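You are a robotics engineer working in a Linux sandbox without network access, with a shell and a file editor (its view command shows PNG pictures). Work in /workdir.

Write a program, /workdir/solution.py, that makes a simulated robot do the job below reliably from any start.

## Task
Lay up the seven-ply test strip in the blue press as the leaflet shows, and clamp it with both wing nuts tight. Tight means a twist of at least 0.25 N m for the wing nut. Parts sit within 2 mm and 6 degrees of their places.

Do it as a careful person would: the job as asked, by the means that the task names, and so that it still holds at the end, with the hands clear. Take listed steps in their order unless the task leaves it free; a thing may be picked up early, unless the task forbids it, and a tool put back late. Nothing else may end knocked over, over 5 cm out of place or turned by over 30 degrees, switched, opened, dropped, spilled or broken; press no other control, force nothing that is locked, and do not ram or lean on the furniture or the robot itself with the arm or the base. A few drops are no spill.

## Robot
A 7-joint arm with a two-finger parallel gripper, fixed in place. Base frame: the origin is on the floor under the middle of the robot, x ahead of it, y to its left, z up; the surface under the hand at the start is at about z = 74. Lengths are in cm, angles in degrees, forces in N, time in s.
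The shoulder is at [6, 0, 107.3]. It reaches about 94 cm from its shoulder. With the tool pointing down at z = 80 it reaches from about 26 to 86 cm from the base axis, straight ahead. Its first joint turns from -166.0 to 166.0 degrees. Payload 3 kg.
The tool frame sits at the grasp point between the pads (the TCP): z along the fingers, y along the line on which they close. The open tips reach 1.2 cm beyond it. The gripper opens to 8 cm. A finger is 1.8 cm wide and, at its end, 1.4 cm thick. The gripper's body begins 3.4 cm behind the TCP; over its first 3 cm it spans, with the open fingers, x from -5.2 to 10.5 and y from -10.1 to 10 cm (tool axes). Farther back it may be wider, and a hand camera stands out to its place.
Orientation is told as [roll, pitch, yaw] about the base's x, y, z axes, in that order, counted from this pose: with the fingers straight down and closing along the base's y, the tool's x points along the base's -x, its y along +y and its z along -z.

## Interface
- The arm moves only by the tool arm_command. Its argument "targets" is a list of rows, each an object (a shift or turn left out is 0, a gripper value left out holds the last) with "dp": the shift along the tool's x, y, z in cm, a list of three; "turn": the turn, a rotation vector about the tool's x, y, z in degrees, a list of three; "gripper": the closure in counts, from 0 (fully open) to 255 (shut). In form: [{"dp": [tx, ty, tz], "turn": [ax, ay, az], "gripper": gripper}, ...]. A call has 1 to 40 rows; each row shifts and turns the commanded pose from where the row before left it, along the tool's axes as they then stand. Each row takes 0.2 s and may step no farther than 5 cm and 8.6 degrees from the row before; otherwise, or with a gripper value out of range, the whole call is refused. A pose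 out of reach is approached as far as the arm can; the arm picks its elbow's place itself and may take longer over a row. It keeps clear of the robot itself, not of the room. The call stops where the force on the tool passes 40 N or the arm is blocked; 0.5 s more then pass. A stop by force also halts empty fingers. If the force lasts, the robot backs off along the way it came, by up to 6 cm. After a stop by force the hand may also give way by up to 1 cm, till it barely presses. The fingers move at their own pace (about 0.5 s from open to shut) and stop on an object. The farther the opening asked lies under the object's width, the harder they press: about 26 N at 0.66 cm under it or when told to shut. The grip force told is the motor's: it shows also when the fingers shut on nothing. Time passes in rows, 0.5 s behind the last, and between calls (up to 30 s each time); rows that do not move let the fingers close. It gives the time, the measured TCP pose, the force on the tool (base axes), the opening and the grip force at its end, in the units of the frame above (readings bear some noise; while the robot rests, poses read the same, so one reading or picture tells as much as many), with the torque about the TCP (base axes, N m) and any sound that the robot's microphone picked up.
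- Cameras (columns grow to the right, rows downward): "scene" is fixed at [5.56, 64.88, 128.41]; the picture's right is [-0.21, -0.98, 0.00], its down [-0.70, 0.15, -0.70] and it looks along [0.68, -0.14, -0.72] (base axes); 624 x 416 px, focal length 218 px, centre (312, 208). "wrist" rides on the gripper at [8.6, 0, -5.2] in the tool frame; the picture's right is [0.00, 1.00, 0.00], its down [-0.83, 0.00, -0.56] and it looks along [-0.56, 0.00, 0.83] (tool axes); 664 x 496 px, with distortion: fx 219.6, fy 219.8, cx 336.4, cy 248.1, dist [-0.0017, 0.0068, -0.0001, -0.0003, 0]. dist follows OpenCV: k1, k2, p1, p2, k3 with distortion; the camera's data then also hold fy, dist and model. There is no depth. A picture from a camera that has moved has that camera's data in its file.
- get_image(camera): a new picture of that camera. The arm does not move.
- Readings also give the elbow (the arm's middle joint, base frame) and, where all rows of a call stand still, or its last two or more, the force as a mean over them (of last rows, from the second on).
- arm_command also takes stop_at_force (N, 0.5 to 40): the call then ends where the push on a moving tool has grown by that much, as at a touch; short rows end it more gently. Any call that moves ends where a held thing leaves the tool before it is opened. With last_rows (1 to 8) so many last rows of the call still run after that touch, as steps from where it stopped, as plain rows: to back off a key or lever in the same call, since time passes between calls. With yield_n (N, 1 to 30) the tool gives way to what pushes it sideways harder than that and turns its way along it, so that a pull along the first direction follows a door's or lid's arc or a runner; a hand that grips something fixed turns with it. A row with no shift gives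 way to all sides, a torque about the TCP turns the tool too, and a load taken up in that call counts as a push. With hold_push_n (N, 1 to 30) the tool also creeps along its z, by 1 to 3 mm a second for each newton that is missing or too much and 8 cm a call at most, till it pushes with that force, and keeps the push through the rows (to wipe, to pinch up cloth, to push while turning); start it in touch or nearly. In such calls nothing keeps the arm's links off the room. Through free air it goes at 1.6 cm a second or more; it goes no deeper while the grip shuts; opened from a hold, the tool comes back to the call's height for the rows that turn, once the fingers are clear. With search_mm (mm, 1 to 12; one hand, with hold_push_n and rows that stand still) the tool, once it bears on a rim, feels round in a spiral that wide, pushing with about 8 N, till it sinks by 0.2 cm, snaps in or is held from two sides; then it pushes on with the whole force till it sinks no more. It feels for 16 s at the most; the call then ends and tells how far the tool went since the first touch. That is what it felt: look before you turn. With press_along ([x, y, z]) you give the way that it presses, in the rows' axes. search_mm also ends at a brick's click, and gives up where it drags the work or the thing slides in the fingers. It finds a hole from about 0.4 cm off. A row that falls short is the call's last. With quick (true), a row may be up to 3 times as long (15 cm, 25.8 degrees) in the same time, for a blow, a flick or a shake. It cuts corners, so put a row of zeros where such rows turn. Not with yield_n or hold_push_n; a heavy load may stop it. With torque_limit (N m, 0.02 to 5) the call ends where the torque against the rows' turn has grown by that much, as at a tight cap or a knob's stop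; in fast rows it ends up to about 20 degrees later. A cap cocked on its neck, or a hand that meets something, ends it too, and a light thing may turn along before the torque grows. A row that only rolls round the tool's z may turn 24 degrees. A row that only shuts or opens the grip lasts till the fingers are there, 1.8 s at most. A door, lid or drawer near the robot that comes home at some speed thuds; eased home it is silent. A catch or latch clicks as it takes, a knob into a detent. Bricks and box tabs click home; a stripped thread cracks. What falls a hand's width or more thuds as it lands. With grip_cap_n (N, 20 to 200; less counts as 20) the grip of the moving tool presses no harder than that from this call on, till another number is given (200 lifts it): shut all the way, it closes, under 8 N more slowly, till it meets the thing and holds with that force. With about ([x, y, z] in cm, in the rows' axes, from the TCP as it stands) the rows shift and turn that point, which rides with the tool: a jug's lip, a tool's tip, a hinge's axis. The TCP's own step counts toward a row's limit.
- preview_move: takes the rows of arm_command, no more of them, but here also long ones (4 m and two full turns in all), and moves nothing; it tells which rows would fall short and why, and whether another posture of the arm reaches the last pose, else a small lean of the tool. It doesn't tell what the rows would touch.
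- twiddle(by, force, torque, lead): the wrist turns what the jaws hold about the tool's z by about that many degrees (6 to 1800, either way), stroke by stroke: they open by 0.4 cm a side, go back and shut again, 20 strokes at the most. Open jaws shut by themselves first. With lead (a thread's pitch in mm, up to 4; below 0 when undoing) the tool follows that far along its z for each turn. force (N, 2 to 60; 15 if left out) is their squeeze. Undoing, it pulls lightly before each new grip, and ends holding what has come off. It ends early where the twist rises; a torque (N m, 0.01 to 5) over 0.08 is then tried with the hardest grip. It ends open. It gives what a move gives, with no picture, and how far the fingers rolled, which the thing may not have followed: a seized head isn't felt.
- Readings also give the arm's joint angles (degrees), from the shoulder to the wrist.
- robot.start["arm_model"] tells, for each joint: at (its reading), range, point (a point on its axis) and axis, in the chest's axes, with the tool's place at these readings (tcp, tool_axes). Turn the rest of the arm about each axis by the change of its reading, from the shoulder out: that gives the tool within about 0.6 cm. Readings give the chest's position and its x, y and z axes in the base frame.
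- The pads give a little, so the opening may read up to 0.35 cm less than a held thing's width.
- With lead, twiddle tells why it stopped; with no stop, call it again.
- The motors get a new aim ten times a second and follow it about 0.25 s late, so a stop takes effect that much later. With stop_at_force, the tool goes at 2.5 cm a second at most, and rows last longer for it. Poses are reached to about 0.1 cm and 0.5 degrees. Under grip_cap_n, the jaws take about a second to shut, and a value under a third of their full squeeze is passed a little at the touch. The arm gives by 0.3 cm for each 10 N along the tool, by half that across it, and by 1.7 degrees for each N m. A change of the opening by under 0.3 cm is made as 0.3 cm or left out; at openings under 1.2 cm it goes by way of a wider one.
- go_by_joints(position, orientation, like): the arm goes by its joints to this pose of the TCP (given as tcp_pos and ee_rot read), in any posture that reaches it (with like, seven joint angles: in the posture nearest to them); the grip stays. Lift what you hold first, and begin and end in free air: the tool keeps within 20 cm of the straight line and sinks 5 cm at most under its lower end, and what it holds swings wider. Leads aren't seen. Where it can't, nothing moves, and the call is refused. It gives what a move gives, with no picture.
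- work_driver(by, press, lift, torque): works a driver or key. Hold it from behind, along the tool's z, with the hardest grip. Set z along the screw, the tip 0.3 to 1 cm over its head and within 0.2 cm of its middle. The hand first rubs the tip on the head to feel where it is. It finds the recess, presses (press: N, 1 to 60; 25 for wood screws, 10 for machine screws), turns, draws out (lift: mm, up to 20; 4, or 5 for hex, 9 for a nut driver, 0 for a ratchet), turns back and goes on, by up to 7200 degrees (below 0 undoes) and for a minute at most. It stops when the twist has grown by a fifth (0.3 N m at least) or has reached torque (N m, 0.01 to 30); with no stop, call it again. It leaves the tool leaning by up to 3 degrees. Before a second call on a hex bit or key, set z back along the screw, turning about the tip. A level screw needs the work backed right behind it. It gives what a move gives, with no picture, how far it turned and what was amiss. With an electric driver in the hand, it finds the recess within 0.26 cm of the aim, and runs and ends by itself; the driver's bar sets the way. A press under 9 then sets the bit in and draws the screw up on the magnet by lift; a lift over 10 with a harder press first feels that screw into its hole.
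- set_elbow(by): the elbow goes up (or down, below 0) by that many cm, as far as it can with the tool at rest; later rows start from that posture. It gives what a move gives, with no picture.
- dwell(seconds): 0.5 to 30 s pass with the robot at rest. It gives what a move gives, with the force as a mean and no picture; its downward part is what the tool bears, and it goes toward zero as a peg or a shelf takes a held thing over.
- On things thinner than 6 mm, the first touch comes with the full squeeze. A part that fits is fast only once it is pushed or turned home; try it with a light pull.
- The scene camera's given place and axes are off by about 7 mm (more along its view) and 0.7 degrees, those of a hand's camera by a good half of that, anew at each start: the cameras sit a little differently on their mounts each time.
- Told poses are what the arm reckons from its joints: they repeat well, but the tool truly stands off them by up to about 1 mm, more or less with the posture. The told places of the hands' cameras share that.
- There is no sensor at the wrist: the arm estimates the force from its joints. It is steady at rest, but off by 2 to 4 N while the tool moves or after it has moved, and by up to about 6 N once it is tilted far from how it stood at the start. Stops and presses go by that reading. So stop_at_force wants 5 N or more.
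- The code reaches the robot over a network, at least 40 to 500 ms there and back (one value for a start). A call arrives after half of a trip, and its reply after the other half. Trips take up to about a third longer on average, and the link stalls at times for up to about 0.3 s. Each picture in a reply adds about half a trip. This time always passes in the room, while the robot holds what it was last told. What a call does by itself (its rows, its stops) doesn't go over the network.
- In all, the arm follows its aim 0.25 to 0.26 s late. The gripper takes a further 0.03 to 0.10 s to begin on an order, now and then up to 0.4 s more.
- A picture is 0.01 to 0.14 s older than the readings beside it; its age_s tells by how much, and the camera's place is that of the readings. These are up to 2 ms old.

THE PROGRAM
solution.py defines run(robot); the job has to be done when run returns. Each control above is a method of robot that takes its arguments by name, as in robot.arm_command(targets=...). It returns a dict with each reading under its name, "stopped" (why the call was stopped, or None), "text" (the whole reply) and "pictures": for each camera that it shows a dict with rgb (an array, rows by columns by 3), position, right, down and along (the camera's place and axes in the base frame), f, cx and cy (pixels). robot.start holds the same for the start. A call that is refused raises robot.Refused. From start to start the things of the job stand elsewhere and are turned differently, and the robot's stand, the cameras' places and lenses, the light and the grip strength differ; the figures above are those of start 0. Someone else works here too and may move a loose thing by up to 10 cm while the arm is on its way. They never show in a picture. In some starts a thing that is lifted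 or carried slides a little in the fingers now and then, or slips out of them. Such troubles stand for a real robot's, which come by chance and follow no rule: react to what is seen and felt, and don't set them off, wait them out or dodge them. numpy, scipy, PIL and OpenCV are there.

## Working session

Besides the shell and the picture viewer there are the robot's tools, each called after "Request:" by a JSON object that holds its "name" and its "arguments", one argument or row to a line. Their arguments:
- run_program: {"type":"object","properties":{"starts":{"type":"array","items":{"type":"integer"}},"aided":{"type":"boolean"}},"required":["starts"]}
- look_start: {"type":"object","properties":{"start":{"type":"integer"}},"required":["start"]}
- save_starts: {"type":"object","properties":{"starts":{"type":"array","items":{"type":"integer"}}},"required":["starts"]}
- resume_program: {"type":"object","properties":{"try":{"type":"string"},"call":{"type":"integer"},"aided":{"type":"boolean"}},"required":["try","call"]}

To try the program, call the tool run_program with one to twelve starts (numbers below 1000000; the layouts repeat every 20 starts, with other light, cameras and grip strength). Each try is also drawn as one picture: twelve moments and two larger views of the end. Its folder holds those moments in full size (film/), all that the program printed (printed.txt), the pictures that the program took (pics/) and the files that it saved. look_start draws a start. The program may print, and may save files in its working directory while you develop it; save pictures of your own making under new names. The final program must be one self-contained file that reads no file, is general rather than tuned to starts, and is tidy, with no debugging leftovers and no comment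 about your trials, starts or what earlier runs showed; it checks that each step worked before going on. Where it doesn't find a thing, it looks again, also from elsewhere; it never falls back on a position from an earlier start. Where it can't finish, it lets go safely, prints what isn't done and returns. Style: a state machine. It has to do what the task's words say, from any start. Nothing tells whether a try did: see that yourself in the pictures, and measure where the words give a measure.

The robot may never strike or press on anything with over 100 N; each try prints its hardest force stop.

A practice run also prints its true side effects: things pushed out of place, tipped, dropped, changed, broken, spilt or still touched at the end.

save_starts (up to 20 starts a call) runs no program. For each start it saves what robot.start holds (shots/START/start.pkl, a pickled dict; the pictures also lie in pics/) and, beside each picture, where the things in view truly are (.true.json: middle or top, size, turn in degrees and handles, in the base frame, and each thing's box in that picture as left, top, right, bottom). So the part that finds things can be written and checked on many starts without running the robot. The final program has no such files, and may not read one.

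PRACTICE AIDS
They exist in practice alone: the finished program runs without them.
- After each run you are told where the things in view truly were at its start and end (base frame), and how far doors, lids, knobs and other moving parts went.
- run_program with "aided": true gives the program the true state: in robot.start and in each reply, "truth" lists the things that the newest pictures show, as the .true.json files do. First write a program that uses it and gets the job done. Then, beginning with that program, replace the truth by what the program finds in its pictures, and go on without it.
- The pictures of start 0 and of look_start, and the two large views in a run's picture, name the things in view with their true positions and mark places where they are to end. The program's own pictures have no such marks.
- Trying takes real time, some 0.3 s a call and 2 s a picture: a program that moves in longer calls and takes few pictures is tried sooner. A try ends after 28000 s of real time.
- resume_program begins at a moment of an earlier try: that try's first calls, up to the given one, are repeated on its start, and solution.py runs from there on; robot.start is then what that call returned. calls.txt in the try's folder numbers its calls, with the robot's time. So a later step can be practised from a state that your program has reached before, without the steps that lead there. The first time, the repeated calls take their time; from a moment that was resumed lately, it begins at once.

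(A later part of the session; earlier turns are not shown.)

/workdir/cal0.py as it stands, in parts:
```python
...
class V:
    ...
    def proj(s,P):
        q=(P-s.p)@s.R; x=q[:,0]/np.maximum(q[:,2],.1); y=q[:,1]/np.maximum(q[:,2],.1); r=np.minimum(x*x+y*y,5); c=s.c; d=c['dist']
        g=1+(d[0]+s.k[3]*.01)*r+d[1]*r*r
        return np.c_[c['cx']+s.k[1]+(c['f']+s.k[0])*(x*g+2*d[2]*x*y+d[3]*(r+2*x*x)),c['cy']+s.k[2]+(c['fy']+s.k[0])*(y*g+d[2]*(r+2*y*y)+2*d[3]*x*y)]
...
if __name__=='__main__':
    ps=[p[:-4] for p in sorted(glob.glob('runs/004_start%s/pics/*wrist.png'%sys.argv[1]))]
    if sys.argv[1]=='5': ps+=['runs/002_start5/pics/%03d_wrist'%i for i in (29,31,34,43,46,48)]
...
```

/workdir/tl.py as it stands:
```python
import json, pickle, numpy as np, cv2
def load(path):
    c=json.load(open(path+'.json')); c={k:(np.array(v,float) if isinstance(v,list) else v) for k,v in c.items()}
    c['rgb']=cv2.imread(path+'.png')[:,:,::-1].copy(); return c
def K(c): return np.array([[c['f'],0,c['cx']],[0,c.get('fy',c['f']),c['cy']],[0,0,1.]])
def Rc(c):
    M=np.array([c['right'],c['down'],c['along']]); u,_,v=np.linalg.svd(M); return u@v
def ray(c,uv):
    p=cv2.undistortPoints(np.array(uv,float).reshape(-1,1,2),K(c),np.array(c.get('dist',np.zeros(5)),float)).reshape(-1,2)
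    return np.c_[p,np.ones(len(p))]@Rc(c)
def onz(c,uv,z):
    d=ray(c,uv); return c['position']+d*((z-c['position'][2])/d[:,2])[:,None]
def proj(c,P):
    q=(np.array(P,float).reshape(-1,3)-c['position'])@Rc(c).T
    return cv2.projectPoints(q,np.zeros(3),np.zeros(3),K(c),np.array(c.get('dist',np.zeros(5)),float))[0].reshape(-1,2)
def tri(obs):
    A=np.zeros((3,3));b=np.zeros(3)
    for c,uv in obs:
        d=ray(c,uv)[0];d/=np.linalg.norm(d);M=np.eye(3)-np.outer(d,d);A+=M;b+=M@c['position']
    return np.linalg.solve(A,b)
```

Request:
{"name": "run_program", "arguments": {
  "starts": [0,1,2,3,4,5,6,7,8,9]
}}

```text
start 0: the program ran to its end; ended at 10 s after 8 calls; force stops 0; side effects: none; picture: runs/005_start0/film.png
truly, at the start (base frame, cm): face veneer middle [66.5, -4.2, 75.9], turned -51.0 degrees; crossband middle [10.2, 50.8, 76.0], turned -43.0 degrees; crossband middle [17.2, 44.8, 76.0], turned -41.0 degrees; crossband middle [24.2, 38.8, 76.0], turned -42.0 degrees; core veneer middle [72.7, 1.2, 75.9], turned -49.0 degrees; crossband middle [15.7, 57.1, 76.0], turned -38.0 degrees; crossband middle [22.6, 51.1, 76.0], turned -40.0 degrees; crossband middle [29.6, 45.0, 76.0], turned -41.0 degrees; core veneer middle [85.3, 11.7, 75.9], turned -50.0 degrees; crossband middle [21.1, 63.4, 76.0], turned -43.0 degrees; crossband middle [28.1, 57.3, 76.0], turned -42.0 degrees; crossband middle [35.0, 51.3, 76.0], turned -39.0 degrees; face veneer middle [78.8, 6.6, 75.9], turned -50.0 degrees; pressure plate middle [42.3, 21.0, 74.5], turned -39.0 degrees; clamp beam middle [45.4, 28.3, 75.5], turned -45.0 degrees; thick washer middle [28.2, 73.4, 75.8], turned -33.0 degrees
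truly, at the end (base frame, cm): face veneer middle [66.5, -4.2, 75.9], turned -51.0 degrees; crossband middle [10.2, 50.8, 76.0], turned -43.0 degrees; crossband middle [17.2, 44.8, 76.0], turned -41.0 degrees; crossband middle [24.2, 38.8, 76.0], turned -42.0 degrees; core veneer middle [72.7, 1.2, 75.9], turned -49.0 degrees; crossband middle [15.7, 57.1, 76.0], turned -38.0 degrees; crossband middle [22.6, 51.1, 76.0], turned -40.0 degrees; crossband middle [29.6, 45.0, 76.0], turned -41.0 degrees; core veneer middle [85.3, 11.7, 75.9], turned -50.0 degrees; crossband middle [21.1, 63.4, 76.0], turned -43.0 degrees; crossband middle [28.1, 57.3, 76.0], turned -42.0 degrees; crossband middle [35.0, 51.3, 76.0], turned -39.0 degrees; face veneer middle [78.8, 6.6, 75.9], turned -50.0 degrees; pressure plate middle [42.3, 21.0, 74.5], turned -39.0 degrees; clamp beam middle [45.4, 28.3, 75.5], turned -45.0 degrees; thick washer middle [28.2, 73.4, 75.8], turned -33.0 degrees

start 1: the program ran to its end; ended at 9 s after 8 calls; force stops 0; side effects: none; picture: runs/005_start1/film.png
truly, at the start (base frame, cm): face veneer middle [66.9, -2.8, 75.9], turned -34.0 degrees; crossband middle [6.1, 58.8, 76.0], turned -52.0 degrees; crossband middle [12.0, 51.8, 76.0], turned -50.0 degrees; crossband middle [18.0, 44.8, 76.0], turned -51.0 degrees; core veneer middle [71.3, 4.1, 75.9], turned -32.0 degrees; crossband middle [12.4, 64.2, 76.0], turned -47.0 degrees; crossband middle [18.3, 57.2, 76.0], turned -49.0 degrees; crossband middle [24.3, 50.2, 76.0], turned -49.0 degrees; core veneer middle [80.3, 17.8, 75.9], turned -33.0 degrees; crossband middle [18.7, 69.6, 76.0], turned -52.0 degrees; crossband middle [24.7, 62.6, 76.0], turned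 -51.0 degrees; crossband middle [30.6, 55.6, 76.0], turned -48.0 degrees; face veneer middle [75.6, 11.1, 75.9], turned -33.0 degrees; pressure plate middle [40.2, 23.2, 74.5], turned -44.0 degrees; clamp beam middle [45.9, 29.2, 75.5], turned -50.0 degrees; thick washer middle [25.3, 76.9, 75.8], turned -44.0 degrees
truly, at the end (base frame, cm): face veneer middle [66.9, -2.8, 75.9], turned -34.0 degrees; crossband middle [6.1, 58.8, 76.0], turned -52.0 degrees; crossband middle [12.0, 51.8, 76.0], turned -50.0 degrees; crossband middle [18.0, 44.8, 76.0], turned -51.0 degrees; core veneer middle [71.3, 4.1, 75.9], turned -32.0 degrees; crossband middle [12.4, 64.2, 76.0], turned -47.0 degrees; crossband middle [18.3, 57.2, 76.0], turned -49.0 degrees; crossband middle [24.3, 50.2, 76.0], turned -49.0 degrees; core veneer middle [80.3, 17.8, 75.9], turned -33.0 degrees; crossband middle [18.7, 69.6, 76.0], turned -52.0 degrees; crossband middle [24.7, 62.6, 76.0], turned -51.0 degrees; crossband middle [30.6, 55.6, 76.0], turned -48.0 degrees; face veneer middle [75.6, 11.1, 75.9], turned -33.0 degrees; pressure plate middle [40.2, 23.2, 74.5], turned -44.0 degrees; clamp beam middle [45.9, 29.2, 75.5], turned -50.0 degrees; thick washer middle [25.3, 76.9, 75.8], turned -44.0 degrees

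start 2: the program ran to its end; ended at 10 s after 8 calls; force stops 0; side effects: none; picture: runs/005_start2/film.png
truly, at the start (base frame, cm): face veneer middle [66.1, 3.9, 75.9], turned -49.0 degrees; crossband middle [9.0, 53.5, 76.0], turned -48.0 degrees; crossband middle [15.4, 47.0, 76.0], turned -45.0 degrees; crossband middle [21.9, 40.4, 76.0], turned -46.0 degrees; core veneer middle [72.1, 9.5, 75.9], turned -47.0 degrees; crossband middle [14.9, 59.3, 76.0], turned -43.0 degrees; crossband middle [21.3, 52.8, 76.0], turned -45.0 degrees; crossband middle [27.8, 46.3, 76.0], turned -45.0 degrees; core veneer middle [84.3, 20.4, 75.9], turned -48.0 degrees; crossband middle [20.7, 65.2, 76.0], turned -48.0 degrees; crossband middle [27.2, 58.7, 76.0], turned -47.0 degrees; crossband middle [33.7, 52.1, 76.0], turned -44.0 degrees; face veneer middle [78.0, 15.1, 75.9], turned -48.0 degrees; pressure plate middle [37.8, 25.7, 74.5], turned -48.0 degrees; clamp beam middle [47.1, 28.0, 75.5], turned -39.0 degrees; thick washer middle [22.5, 76.0, 75.8], turned -46.0 degrees
truly, at the end (base frame, cm): crossband middle [9.0, 53.5, 76.0], turned -48.0 degrees; crossband middle [15.4, 47.0, 76.0], turned -45.0 degrees; crossband middle [21.9, 40.4, 76.0], turned -46.0 degrees; crossband middle [14.9, 59.3, 76.0], turned -43.0 degrees; crossband middle [21.3, 52.8, 76.0], turned -45.0 degrees; crossband middle [27.8, 46.3, 76.0], turned -45.0 degrees; crossband middle [20.7, 65.2, 76.0], turned -48.0 degrees; crossband middle [27.2, 58.7, 76.0], turned -47.0 degrees; crossband middle [33.7, 52.1, 76.0], turned -44.0 degrees; pressure plate middle [37.8, 25.7, 74.5], turned -48.0 degrees; clamp beam middle [47.1, 28.0, 75.5], turned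 -39.0 degrees; thick washer middle [22.5, 76.0, 75.8], turned -46.0 degrees; thick washer middle [26.5, 71.8, 75.8], turned -46.0 degrees; wing nut middle [46.5, 63.6, 75.0], turned 124.0 degrees; wing nut middle [38.2, 65.4, 75.0], turned 36.0 degrees; wide stick board middle [21.3, 52.8, 74.9], turned -45.0 degrees

start 3: the program ran to its end; ended at 11 s after 8 calls; force stops 0; side effects: none; picture: runs/005_start3/film.png
truly, at the start (base frame, cm): face veneer middle [42.3, -40.4, 75.9], turned -86.0 degrees; crossband middle [37.4, 39.7, 76.0], turned -90.0 degrees; crossband middle [37.7, 30.6, 76.0], turned -88.0 degrees; crossband middle [38.1, 21.4, 76.0], turned -89.0 degrees; core veneer middle [50.4, -39.5, 75.9], turned -84.0 degrees; crossband middle [45.7, 40.0, 76.0], turned -86.0 degrees; crossband middle [46.0, 30.9, 76.0], turned -87.0 degrees; crossband middle [46.4, 21.7, 76.0], turned -88.0 degrees; core veneer middle [66.8, -38.1, 75.9], turned -85.0 degrees; crossband middle [54.0, 40.3, 76.0], turned -90.0 degrees; crossband middle [54.3, 31.1, 76.0], turned -89.0 degrees; crossband middle [54.6, 22.0, 76.0], turned -86.0 degrees; face veneer middle [58.6, -38.6, 75.9], turned -85.0 degrees; pressure plate middle [41.3, 1.5, 74.5], turned -90.0 degrees; clamp beam middle [49.2, -2.4, 75.5], turned -89.0 degrees; wing nut middle [66.0, 12.7, 75.1], turned 9.0 degrees
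truly, at the end (base frame, cm): face veneer middle [42.3, -40.4, 75.9], turned -86.0 degrees; crossband middle [37.4, 39.7, 76.0], turned -90.0 degrees; crossband middle [37.7, 30.6, 76.0], turned -88.0 degrees; crossband middle [38.1, 21.4, 76.0], turned -89.0 degrees; core veneer middle [50.4, -39.5, 75.9], turned -84.0 degrees; crossband middle [45.7, 40.0, 76.0], turned -86.0 degrees; crossband middle [46.0, 30.9, 76.0], turned -87.0 degrees; crossband middle [46.4, 21.7, 76.0], turned -88.0 degrees; core veneer middle [66.8, -38.1, 75.9], turned -85.0 degrees; crossband middle [54.0, 40.3, 76.0], turned -90.0 degrees; crossband middle [54.3, 31.1, 76.0], turned -89.0 degrees; crossband middle [54.6, 22.0, 76.0], turned -86.0 degrees; face veneer middle [58.6, -38.6, 75.9], turned -85.0 degrees; pressure plate middle [41.3, 1.5, 74.5], turned -90.0 degrees; clamp beam middle [49.2, -2.4, 75.5], turned -89.0 degrees; wing nut middle [66.0, 12.7, 75.1], turned 9.0 degrees

start 4: the program ran to its end; ended at 11 s after 8 calls; force stops 0; side effects: none; picture: runs/005_start4/film.png
truly, at the start (base frame, cm): face veneer middle [66.5, 7.9, 75.9], turned -62.0 degrees; crossband middle [11.0, 62.1, 76.0], turned -51.0 degrees; crossband middle [17.1, 55.2, 76.0], turned -49.0 degrees; crossband middle [23.2, 48.3, 76.0], turned -50.0 degrees; core veneer middle [73.6, 12.0, 75.9], turned -60.0 degrees; crossband middle [17.3, 67.6, 76.0], turned -46.0 degrees; crossband middle [23.4, 60.7, 76.0], turned -48.0 degrees; crossband middle [29.4, 53.7, 76.0], turned -49.0 degrees; core veneer middle [88.0, 19.9, 75.9], turned -61.0 degrees; crossband middle [23.5, 73.0, 76.0], turned -51.0 degrees; crossband middle [29.6, 66.1, 76.0], turned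 -50.0 degrees; crossband middle [35.7, 59.2, 76.0], turned -47.0 degrees; face veneer middle [80.7, 16.2, 75.9], turned -61.0 degrees; pressure plate middle [36.4, 33.4, 74.5], turned -41.0 degrees; clamp beam middle [49.1, 33.1, 75.5], turned -51.0 degrees; thick washer middle [29.9, 82.2, 75.8], turned -40.0 degrees
truly, at the end (base frame, cm): face veneer middle [66.5, 7.9, 75.9], turned -62.0 degrees; crossband middle [11.0, 62.1, 76.0], turned -51.0 degrees; crossband middle [17.1, 55.2, 76.0], turned -49.0 degrees; crossband middle [23.2, 48.3, 76.0], turned -50.0 degrees; core veneer middle [73.6, 12.0, 75.9], turned -60.0 degrees; crossband middle [17.3, 67.6, 76.0], turned -46.0 degrees; crossband middle [23.4, 60.7, 76.0], turned -48.0 degrees; crossband middle [29.4, 53.7, 76.0], turned -49.0 degrees; core veneer middle [88.0, 19.9, 75.9], turned -61.0 degrees; crossband middle [23.5, 73.0, 76.0], turned -51.0 degrees; crossband middle [29.6, 66.1, 76.0], turned -50.0 degrees; crossband middle [35.7, 59.2, 76.0], turned -47.0 degrees; face veneer middle [80.7, 16.2, 75.9], turned -61.0 degrees; pressure plate middle [36.4, 33.4, 74.5], turned -41.0 degrees; clamp beam middle [49.1, 33.1, 75.5], turned -51.0 degrees; thick washer middle [29.9, 82.2, 75.8], turned -40.0 degrees

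start 5: the program ran to its end; ended at 11 s after 8 calls; force stops 0; side effects: none; picture: runs/005_start5/film.png
truly, at the start (base frame, cm): face veneer middle [41.6, -32.9, 75.9], turned -74.0 degrees; crossband middle [33.8, 57.6, 76.0], turned -91.0 degrees; crossband middle [34.1, 48.4, 76.0], turned -89.0 degrees; crossband middle [34.3, 39.2, 76.0], turned -90.0 degrees; core veneer middle [49.4, -30.4, 75.9], turned -72.0 degrees; crossband middle [42.1, 57.8, 76.0], turned -86.0 degrees; crossband middle [42.4, 48.6, 76.0], turned -88.0 degrees; crossband middle [42.6, 39.4, 76.0], turned -88.0 degrees; core veneer middle [65.1, -25.7, 75.9], turned -73.0 degrees; crossband middle [50.4, 58.0, 76.0], turned -91.0 degrees; crossband middle [50.7, 48.8, 76.0], turned -90.0 degrees; crossband middle [50.9, 39.6, 76.0], turned -87.0 degrees; face veneer middle [57.2, -27.8, 75.9], turned -73.0 degrees; pressure plate middle [34.0, 3.0, 74.5], turned -98.0 degrees; clamp beam middle [43.3, 8.5, 75.5], turned -88.0 degrees; thick washer middle [62.4, 58.7, 75.8], turned -93.0 degrees
truly, at the end (base frame, cm): face veneer middle [41.6, -32.9, 75.9], turned -74.0 degrees; crossband middle [33.8, 57.6, 76.0], turned -91.0 degrees; crossband middle [34.1, 48.4, 76.0], turned -89.0 degrees; crossband middle [34.3, 39.2, 76.0], turned -90.0 degrees; core veneer middle [49.4, -30.4, 75.9], turned -72.0 degrees; crossband middle [42.1, 57.8, 76.0], turned -86.0 degrees; crossband middle [42.4, 48.6, 76.0], turned -88.0 degrees; crossband middle [42.6, 39.4, 76.0], turned -88.0 degrees; core veneer middle [65.1, -25.7, 75.9], turned -73.0 degrees; crossband middle [50.4, 58.0, 76.0], turned -91.0 degrees; crossband middle [50.7, 48.8, 76.0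], turned -90.0 degrees; crossband middle [50.9, 39.6, 76.0], turned -87.0 degrees; face veneer middle [57.2, -27.8, 75.9], turned -73.0 degrees; pressure plate middle [34.0, 3.0, 74.5], turned -98.0 degrees; clamp beam middle [43.3, 8.5, 75.5], turned -88.0 degrees; thick washer middle [62.4, 58.7, 75.8], turned -93.0 degrees

start 6: the program ran to its end; ended at 12 s after 8 calls; force stops 0; side effects: none; picture: runs/005_start6/film.png
truly, at the start (base frame, cm): face veneer middle [58.2, 3.5, 75.9], turned -71.0 degrees; crossband middle [-1.4, 59.3, 76.0], turned -52.0 degrees; crossband middle [4.7, 52.4, 76.0], turned -49.0 degrees; crossband middle [10.7, 45.4, 76.0], turned -50.0 degrees; core veneer middle [65.9, 6.4, 75.9], turned -69.0 degrees; crossband middle [4.9, 64.7, 76.0], turned -47.0 degrees; crossband middle [10.9, 57.8, 76.0], turned -49.0 degrees; crossband middle [17.0, 50.8, 76.0], turned -49.0 degrees; core veneer middle [81.3, 12.0, 75.9], turned -70.0 degrees; crossband middle [11.2, 70.2, 76.0], turned -52.0 degrees; crossband middle [17.2, 63.2, 76.0], turned -51.0 degrees; crossband middle [23.2, 56.3, 76.0], turned -47.0 degrees; face veneer middle [73.5, 9.4, 75.9], turned -70.0 degrees; pressure plate middle [27.8, 27.4, 74.5], turned -48.0 degrees; clamp beam middle [39.9, 27.4, 75.5], turned -40.0 degrees; thick washer middle [25.8, 74.9, 75.8], turned -48.0 degrees
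truly, at the end (base frame, cm): face veneer middle [58.2, 3.5, 75.9], turned -71.0 degrees; crossband middle [-1.4, 59.3, 76.0], turned -52.0 degrees; crossband middle [4.7, 52.4, 76.0], turned -49.0 degrees; crossband middle [10.7, 45.4, 76.0], turned -50.0 degrees; core veneer middle [65.9, 6.4, 75.9], turned -69.0 degrees; crossband middle [4.9, 64.7, 76.0], turned -47.0 degrees; crossband middle [10.9, 57.8, 76.0], turned -49.0 degrees; crossband middle [17.0, 50.8, 76.0], turned -49.0 degrees; core veneer middle [81.3, 12.0, 75.9], turned -70.0 degrees; crossband middle [11.2, 70.2, 76.0], turned -52.0 degrees; crossband middle [17.2, 63.2, 76.0], turned -51.0 degrees; crossband middle [23.2, 56.3, 76.0], turned -47.0 degrees; face veneer middle [73.5, 9.4, 75.9], turned -70.0 degrees; pressure plate middle [27.8, 27.4, 74.5], turned -48.0 degrees; clamp beam middle [39.9, 27.4, 75.5], turned -40.0 degrees; thick washer middle [25.8, 74.9, 75.8], turned -48.0 degrees

start 7: the program ran to its end; ended at 10 s after 8 calls; force stops 0; side effects: none; picture: runs/005_start7/film.png
truly, at the start (base frame, cm): face veneer middle [66.7, 2.0, 75.9], turned -38.0 degrees; crossband middle [2.1, 56.8, 76.0], turned -52.0 degrees; crossband middle [8.0, 49.7, 76.0], turned -50.0 degrees; crossband middle [14.0, 42.7, 76.0], turned -51.0 degrees; core veneer middle [71.6, 8.6, 75.9], turned -37.0 degrees; crossband middle [8.4, 62.1, 76.0], turned -47.0 degrees; crossband middle [14.4, 55.1, 76.0], turned -49.0 degrees; crossband middle [20.3, 48.1, 76.0], turned -50.0 degrees; core veneer middle [81.6, 21.6, 75.9], turned -38.0 degrees; crossband middle [14.7, 67.5, 76.0], turned -52.0 degrees; crossband middle [20.7, 60.5, 76.0], turned -51.0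 degrees; crossband middle [26.6, 53.5, 76.0], turned -48.0 degrees; face veneer middle [76.4, 15.2, 75.9], turned -38.0 degrees; pressure plate middle [36.4, 18.2, 74.5], turned -42.0 degrees; clamp beam middle [35.8, 31.7, 75.5], turned -46.0 degrees; thick washer middle [19.1, 80.3, 75.8], turned -52.0 degrees
truly, at the end (base frame, cm): face veneer middle [66.7, 2.0, 75.9], turned -38.0 degrees; crossband middle [2.1, 56.8, 76.0], turned -52.0 degrees; crossband middle [8.0, 49.7, 76.0], turned -50.0 degrees; crossband middle [14.0, 42.7, 76.0], turned -51.0 degrees; core veneer middle [71.6, 8.6, 75.9], turned -37.0 degrees; crossband middle [8.4, 62.1, 76.0], turned -47.0 degrees; crossband middle [14.4, 55.1, 76.0], turned -49.0 degrees; crossband middle [20.3, 48.1, 76.0], turned -50.0 degrees; crossband middle [14.7, 67.5, 76.0], turned -52.0 degrees; crossband middle [20.7, 60.5, 76.0], turned -51.0 degrees; crossband middle [26.6, 53.5, 76.0], turned -48.0 degrees; pressure plate middle [36.4, 18.2, 74.5], turned -42.0 degrees; clamp beam middle [35.8, 31.7, 75.5], turned -46.0 degrees; wing nut middle [-4.2, 63.3, 75.0], turned 37.0 degrees

start 8: the program ran to its end; ended at 12 s after 8 calls; force stops 0; side effects: none; picture: runs/005_start8/film.png
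truly, at the start (base frame, cm): face veneer middle [48.3, 11.8, 75.9], turned -57.0 degrees; crossband middle [-4.2, 60.2, 76.0], turned -45.0 degrees; crossband middle [2.6, 54.0, 76.0], turned -43.0 degrees; crossband middle [9.4, 47.7, 76.0], turned -44.0 degrees; core veneer middle [55.0, 16.5, 75.9], turned -55.0 degrees; crossband middle [1.4, 66.3, 76.0], turned -40.0 degrees; crossband middle [8.2, 60.1, 76.0], turned -42.0 degrees; crossband middle [15.0, 53.9, 76.0], turned -42.0 degrees; core veneer middle [68.7, 25.5, 75.9], turned -56.0 degrees; crossband middle [7.0, 72.4, 76.0], turned -45.0 degrees; crossband middle [13.8, 66.2, 76.0], turned -44.0 degrees; crossband middle [20.6, 60.0, 76.0], turned -41.0 degrees; face veneer middle [61.7, 21.2, 75.9], turned -56.0 degrees; pressure plate middle [25.4, 31.2, 74.5], turned 139.0 degrees; clamp beam middle [30.2, 36.4, 75.5], turned -44.0 degrees; thick washer middle [13.6, 79.5, 75.8], turned -46.0 degrees
truly, at the end (base frame, cm): face veneer middle [48.3, 11.8, 75.9], turned -57.0 degrees; crossband middle [-4.2, 60.2, 76.0], turned -45.0 degrees; crossband middle [2.6, 54.0, 76.0], turned -43.0 degrees; crossband middle [9.4, 47.7, 76.0], turned -44.0 degrees; core veneer middle [55.0, 16.5, 75.9], turned -55.0 degrees; crossband middle [1.4, 66.3, 76.0], turned -40.0 degrees; crossband middle [8.2, 60.1, 76.0], turned -42.0 degrees; crossband middle [15.0, 53.9, 76.0], turned -42.0 degrees; core veneer middle [68.7, 25.5, 75.9], turned -56.0 degrees; crossband middle [7.0, 72.4, 76.0], turned -45.0 degrees; crossband middle [13.8, 66.2, 76.0], turned -44.0 degrees; crossband middle [20.6, 60.0, 76.0], turned -41.0 degrees; face veneer middle [61.7, 21.2, 75.9], turned -56.0 degrees; pressure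 plate middle [25.4, 31.2, 74.5], turned 139.0 degrees; clamp beam middle [30.2, 36.4, 75.5], turned -44.0 degrees; thick washer middle [13.6, 79.5, 75.8], turned -46.0 degrees

start 9: the program ran to its end; ended at 11 s after 8 calls; force stops 0; side effects: none; picture: runs/005_start9/film.png
truly, at the start (base frame, cm): face veneer middle [66.6, 7.5, 75.9], turned -52.0 degrees; crossband middle [1.7, 54.7, 76.0], turned -43.0 degrees; crossband middle [8.7, 48.7, 76.0], turned -41.0 degrees; crossband middle [15.7, 42.8, 76.0], turned -42.0 degrees; core veneer middle [72.9, 12.8, 75.9], turned -50.0 degrees; crossband middle [7.0, 61.0, 76.0], turned -38.0 degrees; crossband middle [14.0, 55.0, 76.0], turned -40.0 degrees; crossband middle [21.0, 49.1, 76.0], turned -40.0 degrees; core veneer middle [85.7, 23.0, 75.9], turned -51.0 degrees; crossband middle [12.4, 67.3, 76.0], turned -43.0 degrees; crossband middle [19.4, 61.4, 76.0], turned -42.0 degrees; crossband middle [26.4, 55.4, 76.0], turned -39.0 degrees; face veneer middle [79.2, 18.1, 75.9], turned -51.0 degrees; pressure plate middle [57.6, 40.0, 74.5], turned -51.0 degrees; clamp beam middle [34.1, 27.3, 75.5], turned -58.0 degrees; thick washer middle [16.7, 76.0, 75.8], turned -44.0 degrees
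truly, at the end (base frame, cm): face veneer middle [66.6, 7.5, 75.9], turned -52.0 degrees; crossband middle [1.7, 54.7, 76.0], turned -43.0 degrees; crossband middle [8.7, 48.7, 76.0], turned -41.0 degrees; crossband middle [15.7, 42.8, 76.0], turned -42.0 degrees; core veneer middle [72.9, 12.8, 75.9], turned -50.0 degrees; crossband middle [7.0, 61.0, 76.0], turned -38.0 degrees; crossband middle [14.0, 55.0, 76.0], turned -40.0 degrees; crossband middle [21.0, 49.1, 76.0], turned -40.0 degrees; core veneer middle [85.7, 23.0, 75.9], turned -51.0 degrees; crossband middle [12.4, 67.3, 76.0], turned -43.0 degrees; crossband middle [19.4, 61.4, 76.0], turned -42.0 degrees; crossband middle [26.4, 55.4, 76.0], turned -39.0 degrees; face veneer middle [79.2, 18.1, 75.9], turned -51.0 degrees; pressure plate middle [57.6, 40.0, 74.5], turned -51.0 degrees; clamp beam middle [34.1, 27.3, 75.5], turned -58.0 degrees; thick washer middle [16.7, 76.0, 75.8], turned -44.0 degrees
```

Request:
{"name": "run_program", "arguments": {
  "starts": [10,11,12,13,14,15,16,17,18,19]
}}

```text
start 10: the program ran to its end; ended at 10 s after 8 calls; force stops 0; side effects: none; picture: runs/006_start10/film.png
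truly, at the start (base frame, cm): face veneer middle [54.7, 11.0, 75.9], turned -57.0 degrees; crossband middle [-1.5, 64.4, 76.0], turned -41.0 degrees; crossband middle [5.7, 58.6, 76.0], turned -39.0 degrees; crossband middle [12.9, 52.8, 76.0], turned -40.0 degrees; core veneer middle [61.5, 15.6, 75.9], turned -56.0 degrees; crossband middle [3.7, 70.8, 76.0], turned -36.0 degrees; crossband middle [10.9, 65.1, 76.0], turned -38.0 degrees; crossband middle [18.1, 59.3, 76.0], turned -39.0 degrees; core veneer middle [75.3, 24.6, 75.9], turned -57.0 degrees; crossband middle [8.9, 77.3, 76.0], turned -41.0 degrees; crossband middle [16.1, 71.5, 76.0], turned -40.0 degrees; crossband middle [23.3, 65.8, 76.0], turned -37.0 degrees; face veneer middle [68.3, 20.3, 75.9], turned -57.0 degrees; pressure plate middle [30.5, 34.6, 74.5], turned -51.0 degrees; clamp beam middle [38.0, 37.8, 75.5], turned -45.0 degrees; thick washer middle [21.9, 78.8, 75.8], turned -47.0 degrees
truly, at the end (base frame, cm): face veneer middle [54.7, 11.0, 75.9], turned -57.0 degrees; crossband middle [-1.5, 64.4, 76.0], turned -41.0 degrees; crossband middle [5.7, 58.6, 76.0], turned -39.0 degrees; crossband middle [12.9, 52.8, 76.0], turned -40.0 degrees; core veneer middle [61.5, 15.6, 75.9], turned -56.0 degrees; crossband middle [3.7, 70.8, 76.0], turned -36.0 degrees; crossband middle [10.9, 65.1, 76.0], turned -38.0 degrees; crossband middle [18.1, 59.3, 76.0], turned -39.0 degrees; core veneer middle [75.3, 24.6, 75.9], turned -57.0 degrees; crossband middle [8.9, 77.3, 76.0], turned -41.0 degrees; crossband middle [16.1, 71.5, 76.0], turned -40.0 degrees; crossband middle [23.3, 65.8, 76.0], turned -37.0 degrees; face veneer middle [68.3, 20.3, 75.9], turned -57.0 degrees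; pressure plate middle [30.5, 34.6, 74.5], turned -51.0 degrees; clamp beam middle [38.0, 37.8, 75.5], turned -45.0 degrees

start 11: the program ran to its end; ended at 11 s after 8 calls; force stops 0; side effects: none; picture: runs/006_start11/film.png
truly, at the start (base frame, cm): face veneer middle [58.5, -1.0, 75.9], turned -46.0 degrees; crossband middle [1.8, 54.3, 76.0], turned -49.0 degrees; crossband middle [8.1, 47.6, 76.0], turned -47.0 degrees; crossband middle [14.4, 40.9, 76.0], turned -48.0 degrees; core veneer middle [64.2, 4.9, 75.9], turned -44.0 degrees; crossband middle [7.9, 60.0, 76.0], turned -45.0 degrees; crossband middle [14.2, 53.3, 76.0], turned -46.0 degrees; crossband middle [20.4, 46.5, 76.0], turned -47.0 degrees; core veneer middle [75.9, 16.4, 75.9], turned -45.0 degrees; crossband middle [14.0, 65.7, 76.0], turned -49.0 degrees; crossband middle [20.2, 58.9, 76.0], turned -49.0 degrees; crossband middle [26.5, 52.2, 76.0], turned -45.0 degrees; face veneer middle [69.9, 10.8, 75.9], turned -45.0 degrees; pressure plate middle [40.2, 16.2, 74.5], turned -52.0 degrees; clamp beam middle [38.2, 29.2, 75.5], turned -46.0 degrees; thick washer middle [15.2, 77.3, 75.8], turned -37.0 degrees
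truly, at the end (base frame, cm): face veneer middle [58.5, -1.0, 75.9], turned -46.0 degrees; crossband middle [1.8, 54.3, 76.0], turned -49.0 degrees; crossband middle [8.1, 47.6, 76.0], turned -47.0 degrees; crossband middle [14.4, 40.9, 76.0], turned -48.0 degrees; core veneer middle [64.2, 4.9, 75.9], turned -44.0 degrees; crossband middle [7.9, 60.0, 76.0], turned -45.0 degrees; crossband middle [14.2, 53.3, 76.0], turned -46.0 degrees; crossband middle [20.4, 46.5, 76.0], turned -47.0 degrees; core veneer middle [75.9, 16.4, 75.9], turned -45.0 degrees; crossband middle [14.0, 65.7, 76.0], turned -49.0 degrees; crossband middle [20.2, 58.9, 76.0], turned -49.0 degrees; crossband middle [26.5, 52.2, 76.0], turned -45.0 degrees; face veneer middle [69.9, 10.8, 75.9], turned -45.0 degrees; pressure plate middle [40.2, 16.2, 74.5], turned -52.0 degrees; clamp beam middle [38.2, 29.2, 75.5], turned -46.0 degrees; thick washer middle [15.2, 77.3, 75.8], turned -37.0 degrees

start 12: the program ran to its end; ended at 10 s after 8 calls; force stops 0; side effects: none; picture: runs/006_start12/film.png
truly, at the start (base frame, cm): face veneer middle [53.5, 7.7, 75.9], turned -49.0 degrees; crossband middle [3.2, 62.7, 76.0], turned -49.0 degrees; crossband middle [9.5, 56.0, 76.0], turned -47.0 degrees; crossband middle [15.8, 49.3, 76.0], turned -48.0 degrees; core veneer middle [59.5, 13.2, 75.9], turned -47.0 degrees; crossband middle [9.3, 68.4, 76.0], turned -44.0 degrees; crossband middle [15.5, 61.7, 76.0], turned -46.0 degrees; crossband middle [21.8, 54.9, 76.0], turned -47.0 degrees; core veneer middle [71.8, 24.1, 75.9], turned -48.0 degrees; crossband middle [15.3, 74.0, 76.0], turned -49.0 degrees; crossband middle [21.6, 67.3, 76.0], turned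 -48.0 degrees; crossband middle [27.9, 60.6, 76.0], turned -45.0 degrees; face veneer middle [65.5, 18.8, 75.9], turned -48.0 degrees; pressure plate middle [36.2, 26.3, 74.5], turned -49.0 degrees; clamp beam middle [38.5, 36.2, 75.5], turned -44.0 degrees; thick washer middle [25.9, 82.7, 75.8], turned -24.0 degrees
truly, at the end (base frame, cm): face veneer middle [53.5, 7.7, 75.9], turned -49.0 degrees; crossband middle [3.2, 62.7, 76.0], turned -49.0 degrees; crossband middle [9.5, 56.0, 76.0], turned -47.0 degrees; crossband middle [15.8, 49.3, 76.0], turned -48.0 degrees; core veneer middle [59.5, 13.2, 75.9], turned -47.0 degrees; crossband middle [9.3, 68.4, 76.0], turned -44.0 degrees; crossband middle [15.5, 61.7, 76.0], turned -46.0 degrees; crossband middle [21.8, 54.9, 76.0], turned -47.0 degrees; core veneer middle [71.8, 24.1, 75.9], turned -48.0 degrees; crossband middle [15.3, 74.0, 76.0], turned -49.0 degrees; crossband middle [21.6, 67.3, 76.0], turned -48.0 degrees; crossband middle [27.9, 60.6, 76.0], turned -45.0 degrees; face veneer middle [65.5, 18.8, 75.9], turned -48.0 degrees; pressure plate middle [36.2, 26.3, 74.5], turned -49.0 degrees; clamp beam middle [38.5, 36.2, 75.5], turned -44.0 degrees; thick washer middle [25.9, 82.7, 75.8], turned -24.0 degrees

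start 13: the program ran to its end; ended at 10 s after 8 calls; force stops 0; side effects: none; picture: runs/006_start13/film.png
truly, at the start (base frame, cm): face veneer middle [61.8, -1.8, 75.9], turned -64.0 degrees; crossband middle [3.1, 54.0, 76.0], turned -51.0 degrees; crossband middle [9.2, 47.1, 76.0], turned -49.0 degrees; crossband middle [15.3, 40.2, 76.0], turned -50.0 degrees; core veneer middle [69.1, 1.9, 75.9], turned -63.0 degrees; crossband middle [9.4, 59.5, 76.0], turned -46.0 degrees; crossband middle [15.4, 52.6, 76.0], turned -48.0 degrees; crossband middle [21.5, 45.7, 76.0], turned -49.0 degrees; core veneer middle [83.8, 9.2, 75.9], turned -64.0 degrees; crossband middle [15.6, 65.0, 76.0], turned -51.0 degrees; crossband middle [21.7, 58.1, 76.0], turned -50.0 degrees; crossband middle [27.7, 51.2, 76.0], turned -47.0 degrees; face veneer middle [76.3, 5.8, 75.9], turned -64.0 degrees; pressure plate middle [41.3, 13.8, 74.5], turned -39.0 degrees; clamp beam middle [40.0, 28.1, 75.5], turned -42.0 degrees; thick washer middle [20.3, 74.0, 75.8], turned -32.0 degrees
truly, at the end (base frame, cm): face veneer middle [61.8, -1.8, 75.9], turned -64.0 degrees; crossband middle [3.1, 54.0, 76.0], turned -51.0 degrees; crossband middle [9.2, 47.1, 76.0], turned -49.0 degrees; crossband middle [15.3, 40.2, 76.0], turned -50.0 degrees; core veneer middle [69.1, 1.9, 75.9], turned -63.0 degrees; crossband middle [9.4, 59.5, 76.0], turned -46.0 degrees; crossband middle [15.4, 52.6, 76.0], turned -48.0 degrees; crossband middle [21.5, 45.7, 76.0], turned -49.0 degrees; core veneer middle [83.8, 9.2, 75.9], turned -64.0 degrees; crossband middle [15.6, 65.0, 76.0], turned -51.0 degrees; crossband middle [21.7, 58.1, 76.0], turned -50.0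 degrees; crossband middle [27.7, 51.2, 76.0], turned -47.0 degrees; face veneer middle [76.3, 5.8, 75.9], turned -64.0 degrees; pressure plate middle [41.3, 13.8, 74.5], turned -39.0 degrees; clamp beam middle [40.0, 28.1, 75.5], turned -42.0 degrees; thick washer middle [20.3, 74.0, 75.8], turned -32.0 degrees

start 14: the program ran to its end; ended at 10 s after 8 calls; force stops 0; side effects: none; picture: runs/006_start14/film.png
truly, at the start (base frame, cm): face veneer middle [55.0, 4.4, 75.9], turned -51.0 degrees; crossband middle [-1.0, 55.9, 76.0], turned -43.0 degrees; crossband middle [6.0, 50.0, 76.0], turned -40.0 degrees; crossband middle [13.0, 44.1, 76.0], turned -41.0 degrees; core veneer middle [61.2, 9.7, 75.9], turned -49.0 degrees; crossband middle [4.3, 62.3, 76.0], turned -38.0 degrees; crossband middle [11.4, 56.3, 76.0], turned -40.0 degrees; crossband middle [18.4, 50.4, 76.0], turned -40.0 degrees; core veneer middle [73.8, 20.2, 75.9], turned -50.0 degrees; crossband middle [9.7, 68.6, 76.0], turned -43.0 degrees; crossband middle [16.7, 62.7, 76.0], turned -42.0 degrees; crossband middle [23.8, 56.8, 76.0], turned -39.0 degrees; face veneer middle [67.4, 15.2, 75.9], turned -50.0 degrees; pressure plate middle [29.7, 22.5, 74.5], turned -51.0 degrees; clamp beam middle [35.7, 28.4, 75.5], turned 131.0 degrees; wing nut middle [3.5, 76.0, 75.0], turned 6.0 degrees
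truly, at the end (base frame, cm): face veneer middle [55.0, 4.4, 75.9], turned -51.0 degrees; crossband middle [-1.0, 55.9, 76.0], turned -43.0 degrees; crossband middle [6.0, 50.0, 76.0], turned -40.0 degrees; crossband middle [13.0, 44.1, 76.0], turned -41.0 degrees; core veneer middle [61.2, 9.7, 75.9], turned -49.0 degrees; crossband middle [4.3, 62.3, 76.0], turned -38.0 degrees; crossband middle [11.4, 56.3, 76.0], turned -40.0 degrees; crossband middle [18.4, 50.4, 76.0], turned -40.0 degrees; core veneer middle [73.8, 20.2, 75.9], turned -50.0 degrees; crossband middle [9.7, 68.6, 76.0], turned -43.0 degrees; crossband middle [16.7, 62.7, 76.0], turned -42.0 degrees; crossband middle [23.8, 56.8, 76.0], turned -39.0 degrees; face veneer middle [67.4, 15.2, 75.9], turned -50.0 degrees; pressure plate middle [29.7, 22.5, 74.5], turned -51.0 degrees; clamp beam middle [35.7, 28.4, 75.5], turned 131.0 degrees; thick washer middle [15.9, 78.1, 75.8], turned -45.0 degrees

start 15: the program ran to its end; ended at 11 s after 8 calls; force stops 0; side effects: none; picture: runs/006_start15/film.png
truly, at the start (base frame, cm): face veneer middle [61.2, 8.3, 75.9], turned -55.0 degrees; crossband middle [-0.2, 60.2, 76.0], turned -47.0 degrees; crossband middle [6.4, 53.8, 76.0], turned -44.0 degrees; crossband middle [13.0, 47.4, 76.0], turned -45.0 degrees; core veneer middle [67.8, 13.1, 75.9], turned -54.0 degrees; crossband middle [5.5, 66.2, 76.0], turned -42.0 degrees; crossband middle [12.1, 59.7, 76.0], turned -44.0 degrees; crossband middle [18.7, 53.3, 76.0], turned -44.0 degrees; core veneer middle [81.2, 22.6, 75.9], turned -55.0 degrees; crossband middle [11.3, 72.1, 76.0], turned -47.0 degrees; crossband middle [17.9, 65.7, 76.0], turned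 -46.0 degrees; crossband middle [24.5, 59.3, 76.0], turned -43.0 degrees; face veneer middle [74.4, 18.1, 75.9], turned -55.0 degrees; pressure plate middle [26.9, 30.1, 74.5], turned 136.0 degrees; clamp beam middle [33.7, 37.6, 75.5], turned -46.0 degrees; thick washer middle [15.9, 78.1, 75.8], turned -45.0 degrees
truly, at the end (base frame, cm): face veneer middle [61.2, 8.3, 75.9], turned -55.0 degrees; crossband middle [-0.2, 60.2, 76.0], turned -47.0 degrees; crossband middle [6.4, 53.8, 76.0], turned -44.0 degrees; crossband middle [13.0, 47.4, 76.0], turned -45.0 degrees; core veneer middle [67.8, 13.1, 75.9], turned -54.0 degrees; crossband middle [5.5, 66.2, 76.0], turned -42.0 degrees; crossband middle [12.1, 59.7, 76.0], turned -44.0 degrees; crossband middle [18.7, 53.3, 76.0], turned -44.0 degrees; core veneer middle [81.2, 22.6, 75.9], turned -55.0 degrees; crossband middle [11.3, 72.1, 76.0], turned -47.0 degrees; crossband middle [17.9, 65.7, 76.0], turned -46.0 degrees; crossband middle [24.5, 59.3, 76.0], turned -43.0 degrees; face veneer middle [74.4, 18.1, 75.9], turned -55.0 degrees; pressure plate middle [26.9, 30.1, 74.5], turned 136.0 degrees; clamp beam middle [33.7, 37.6, 75.5], turned -46.0 degrees; thick washer middle [15.9, 78.1, 75.8], turned -45.0 degrees

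start 16: the program ran to its end; ended at 9 s after 8 calls; force stops 0; side effects: none; picture: runs/006_start16/film.png
truly, at the start (base frame, cm): face veneer middle [53.4, -46.5, 75.9], turned -102.0 degrees; crossband middle [48.0, 31.0, 76.0], turned -90.0 degrees; crossband middle [48.4, 21.8, 76.0], turned -88.0 degrees; crossband middle [48.8, 12.6, 76.0], turned -89.0 degrees; core veneer middle [61.4, -47.9, 75.9], turned -100.0 degrees; crossband middle [56.3, 31.3, 76.0], turned -85.0 degrees; crossband middle [56.7, 22.1, 76.0], turned -87.0 degrees; crossband middle [57.1, 12.9, 76.0], turned -87.0 degrees; core veneer middle [77.5, -51.1, 75.9], turned -101.0 degrees; crossband middle [64.6, 31.7, 76.0], turned -90.0 degrees; crossband middle [65.0, 22.5, 76.0], turned -89.0 degrees; crossband middle [65.4, 13.3, 76.0], turned -86.0 degrees; face veneer middle [69.5, -49.3, 75.9], turned -101.0 degrees; pressure plate middle [49.2, -14.3, 74.5], turned -79.0 degrees; clamp beam middle [58.1, -10.7, 75.5], turned -89.0 degrees; thick washer middle [75.9, 27.4, 75.8], turned -94.0 degrees
truly, at the end (base frame, cm): face veneer middle [53.4, -46.5, 75.9], turned -102.0 degrees; crossband middle [48.0, 31.0, 76.0], turned -90.0 degrees; crossband middle [48.4, 21.8, 76.0], turned -88.0 degrees; crossband middle [48.8, 12.6, 76.0], turned -89.0 degrees; core veneer middle [61.4, -47.9, 75.9], turned -100.0 degrees; crossband middle [56.3, 31.3, 76.0], turned -85.0 degrees; crossband middle [56.7, 22.1, 76.0], turned -87.0 degrees; crossband middle [57.1, 12.9, 76.0], turned -87.0 degrees; core veneer middle [77.5, -51.1, 75.9], turned -101.0 degrees; crossband middle [64.6, 31.7, 76.0], turned -90.0 degrees; crossband middle [65.0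, 22.5, 76.0], turned -89.0 degrees; crossband middle [65.4, 13.3, 76.0], turned -86.0 degrees; face veneer middle [69.5, -49.3, 75.9], turned -101.0 degrees; pressure plate middle [49.2, -14.3, 74.5], turned -79.0 degrees; clamp beam middle [58.1, -10.7, 75.5], turned -89.0 degrees; thick washer middle [75.9, 27.4, 75.8], turned -94.0 degrees

start 17: the program ran to its end; ended at 11 s after 8 calls; force stops 0; side effects: none; picture: runs/006_start17/film.png
truly, at the start (base frame, cm): face veneer middle [29.1, -38.3, 75.9], turned -92.0 degrees; crossband middle [28.3, 36.4, 76.0], turned -85.0 degrees; crossband middle [29.5, 27.3, 76.0], turned -83.0 degrees; crossband middle [30.7, 18.2, 76.0], turned -84.0 degrees; core veneer middle [37.3, -38.3, 75.9], turned -90.0 degrees; crossband middle [36.6, 37.5, 76.0], turned -80.0 degrees; crossband middle [37.8, 28.4, 76.0], turned -82.0 degrees; crossband middle [38.9, 19.2, 76.0], turned -82.0 degrees; core veneer middle [53.7, -38.7, 75.9], turned -91.0 degrees; crossband middle [44.8, 38.6, 76.0], turned -85.0 degrees; crossband middle [46.0, 29.4, 76.0], turned -84.0 degrees; crossband middle [47.2, 20.3, 76.0], turned -81.0 degrees; face veneer middle [45.5, -38.3, 75.9], turned -91.0 degrees; pressure plate middle [29.6, -0.4, 74.5], turned 78.0 degrees; clamp beam middle [38.4, -6.6, 75.5], turned -89.0 degrees; thick washer middle [65.6, 39.3, 75.8], turned -94.0 degrees
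truly, at the end (base frame, cm): crossband middle [28.3, 36.4, 76.0], turned -85.0 degrees; crossband middle [29.5, 27.3, 76.0], turned -83.0 degrees; crossband middle [30.7, 18.2, 76.0], turned -84.0 degrees; crossband middle [36.6, 37.5, 76.0], turned -80.0 degrees; crossband middle [37.8, 28.4, 76.0], turned -82.0 degrees; crossband middle [38.9, 19.2, 76.0], turned -82.0 degrees; crossband middle [44.8, 38.6, 76.0], turned -85.0 degrees; crossband middle [46.0, 29.4, 76.0], turned -84.0 degrees; crossband middle [47.2, 20.3, 76.0], turned -81.0 degrees; wing nut middle [55.7, 38.3, 75.0], turned -2.0 degrees; wing nut middle [54.9, 17.1, 75.0], turned -113.0 degrees; folded grey work shorts middle [40.2, 78.6, 76.4], turned -89.0 degrees; wide stick board middle [37.8, 28.4, 74.9], turned -83.0 degrees

start 18: the program ran to its end; ended at 10 s after 8 calls; force stops 0; side effects: none; picture: runs/006_start18/film.png
truly, at the start (base frame, cm): face veneer middle [46.4, -26.8, 75.9], turned -95.0 degrees; crossband middle [35.4, 53.5, 76.0], turned -91.0 degrees; crossband middle [35.6, 44.3, 76.0], turned -88.0 degrees; crossband middle [35.9, 35.1, 76.0], turned -90.0 degrees; core veneer middle [54.6, -27.3, 75.9], turned -93.0 degrees; crossband middle [43.7, 53.7, 76.0], turned -86.0 degrees; crossband middle [43.9, 44.5, 76.0], turned -88.0 degrees; crossband middle [44.2, 35.3, 76.0], turned -88.0 degrees; core veneer middle [70.9, -28.6, 75.9], turned -94.0 degrees; crossband middle [52.0, 53.9, 76.0], turned -91.0 degrees; crossband middle [52.2, 44.7, 76.0], turned -90.0 degrees; crossband middle [52.5, 35.5, 76.0], turned -87.0 degrees; face veneer middle [62.8, -27.7, 75.9], turned -94.0 degrees; pressure plate middle [33.5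, 6.8, 74.5], turned -87.0 degrees; clamp beam middle [42.6, 5.1, 75.5], turned -88.0 degrees; thick washer middle [60.0, 58.4, 75.8], turned -88.0 degrees
truly, at the end (base frame, cm): face veneer middle [46.4, -26.8, 75.9], turned -95.0 degrees; crossband middle [35.4, 53.5, 76.0], turned -91.0 degrees; crossband middle [35.6, 44.3, 76.0], turned -88.0 degrees; crossband middle [35.9, 35.1, 76.0], turned -90.0 degrees; core veneer middle [54.6, -27.3, 75.9], turned -93.0 degrees; crossband middle [43.7, 53.7, 76.0], turned -86.0 degrees; crossband middle [43.9, 44.5, 76.0], turned -88.0 degrees; crossband middle [44.2, 35.3, 76.0], turned -88.0 degrees; core veneer middle [70.9, -28.6, 75.9], turned -94.0 degrees; crossband middle [52.0, 53.9, 76.0], turned -91.0 degrees; crossband middle [52.2, 44.7, 76.0], turned -90.0 degrees; crossband middle [52.5, 35.5, 76.0], turned -87.0 degrees; face veneer middle [62.8, -27.7, 75.9], turned -94.0 degrees; pressure plate middle [33.5, 6.8, 74.5], turned -87.0 degrees; clamp beam middle [42.6, 5.1, 75.5], turned -88.0 degrees; thick washer middle [60.0, 58.4, 75.8], turned -88.0 degrees

start 19: the program ran to its end; ended at 11 s after 8 calls; force stops 0; side effects: none; picture: runs/006_start19/film.png
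truly, at the start (base frame, cm): face veneer middle [69.1, -6.8, 75.9], turned -24.0 degrees; crossband middle [3.6, 52.5, 76.0], turned -49.0 degrees; crossband middle [10.0, 45.9, 76.0], turned -46.0 degrees; crossband middle [16.4, 39.3, 76.0], turned -47.0 degrees; core veneer middle [72.3, 0.7, 75.9], turned -23.0 degrees; crossband middle [9.6, 58.3, 76.0], turned -44.0 degrees; crossband middle [16.0, 51.7, 76.0], turned -46.0 degrees; crossband middle [22.4, 45.0, 76.0], turned -46.0 degrees; core veneer middle [78.9, 15.8, 75.9], turned -24.0 degrees; crossband middle [15.6, 64.0, 76.0], turned -49.0 degrees; crossband middle [22.0, 57.4, 76.0], turned -48.0 degrees; crossband middle [28.4, 50.8, 76.0], turned -45.0 degrees; face veneer middle [75.4, 8.4, 75.9], turned -24.0 degrees; pressure plate middle [35.4, 19.5, 74.5], turned -39.0 degrees; clamp beam middle [39.8, 27.2, 75.5], turned -44.0 degrees; thick washer middle [23.2, 70.4, 75.8], turned -44.0 degrees
truly, at the end (base frame, cm): face veneer middle [69.1, -6.8, 75.9], turned -24.0 degrees; crossband middle [3.6, 52.5, 76.0], turned -49.0 degrees; crossband middle [10.0, 45.9, 76.0], turned -46.0 degrees; crossband middle [16.4, 39.3, 76.0], turned -47.0 degrees; core veneer middle [72.3, 0.7, 75.9], turned -23.0 degrees; crossband middle [9.6, 58.3, 76.0], turned -44.0 degrees; crossband middle [16.0, 51.7, 76.0], turned -46.0 degrees; crossband middle [22.4, 45.0, 76.0], turned -46.0 degrees; core veneer middle [78.9, 15.8, 75.9], turned -24.0 degrees; crossband middle [15.6, 64.0, 76.0], turned -49.0 degrees; crossband middle [22.0, 57.4, 76.0], turned -48.0 degrees; crossband middle [28.4, 50.8, 76.0], turned -45.0 degrees; face veneer middle [75.4, 8.4, 75.9], turned -24.0 degrees;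 pressure plate middle [35.4, 19.5, 74.5], turned -39.0 degrees; clamp beam middle [39.8, 27.2, 75.5], turned -44.0 degrees; thick washer middle [23.2, 70.4, 75.8], turned -44.0 degrees
```

```bash
cd /workdir; cat > mos.py <<'EOF'
from cal0 import *
ims=[]
for s in range(20):
    r=glob.glob('runs/00[56]_start%d'%s)[0]; Vs=[V(p[:-4]) for p in sorted(glob.glob(r+'/pics/*wrist.png'))[1:]]
    T=json.load(open('shots/%d/pics/000_scene.true.json'%s))['things']; b=[t for t in T if t['name']=='clamp beam'][0]
    az=np.radians(0 if s in (3,5,16,17,18) else 45); e1=np.array([np.sin(az),-np.cos(az),0]); e2=-np.array([np.cos(az),np.sin(az),0])
    o=np.array([6,0,75.])-e2*55-e1*8; res=.21;w,h=134,72
    gx,gy=np.meshgrid(np.arange(-w/2,w/2,res),np.arange(-h/2,h/2,res)); P=o+gx.reshape(-1,1)*e1+gy.reshape(-1,1)*e2
    best=np.full(len(P),1e9); out=np.zeros((len(P),3),np.uint8)
    for v in Vs:
        uv=v.proj(P); d=np.linalg.norm(P-v.p,axis=1); d[(uv[:,0]<0)|(uv[:,0]>663)|(uv[:,1]<0)|(uv[:,1]>425)|((uv[:,1]>305)&(abs(uv[:,0]-336)>60))]+=1e3
        im=cv2.remap(v.c['rgb'],uv.astype(np.float32).reshape(*gx.shape,2),None,cv2.INTER_LINEAR).reshape(-1,3); m=d<best; out[m]=im[m]; best[m]=d[m]
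    rr=np.hypot(P[:,0]-6,P[:,1]); out[abs(rr-80)<.12]=(255,0,0); out[abs(rr-30)<.12]=(255,0,0)
    im=out.reshape(*gx.shape,3)[:,:,::-1].copy(); cv2.putText(im,str(s),(4,20),0,.7,(0,255,0),2); ims.append(im)
ims.append(ims[0]*0)
cv2.imwrite('v/a.png',np.vstack([np.hstack(ims[k:k+3]) for k in range(0,12,3)]))
cv2.imwrite('v/b.png',np.vstack([np.hstack(ims[k:k+3]) for k in range(12,21,3)]))
EOF
python3 mos.py
```

```text
(no output)
```

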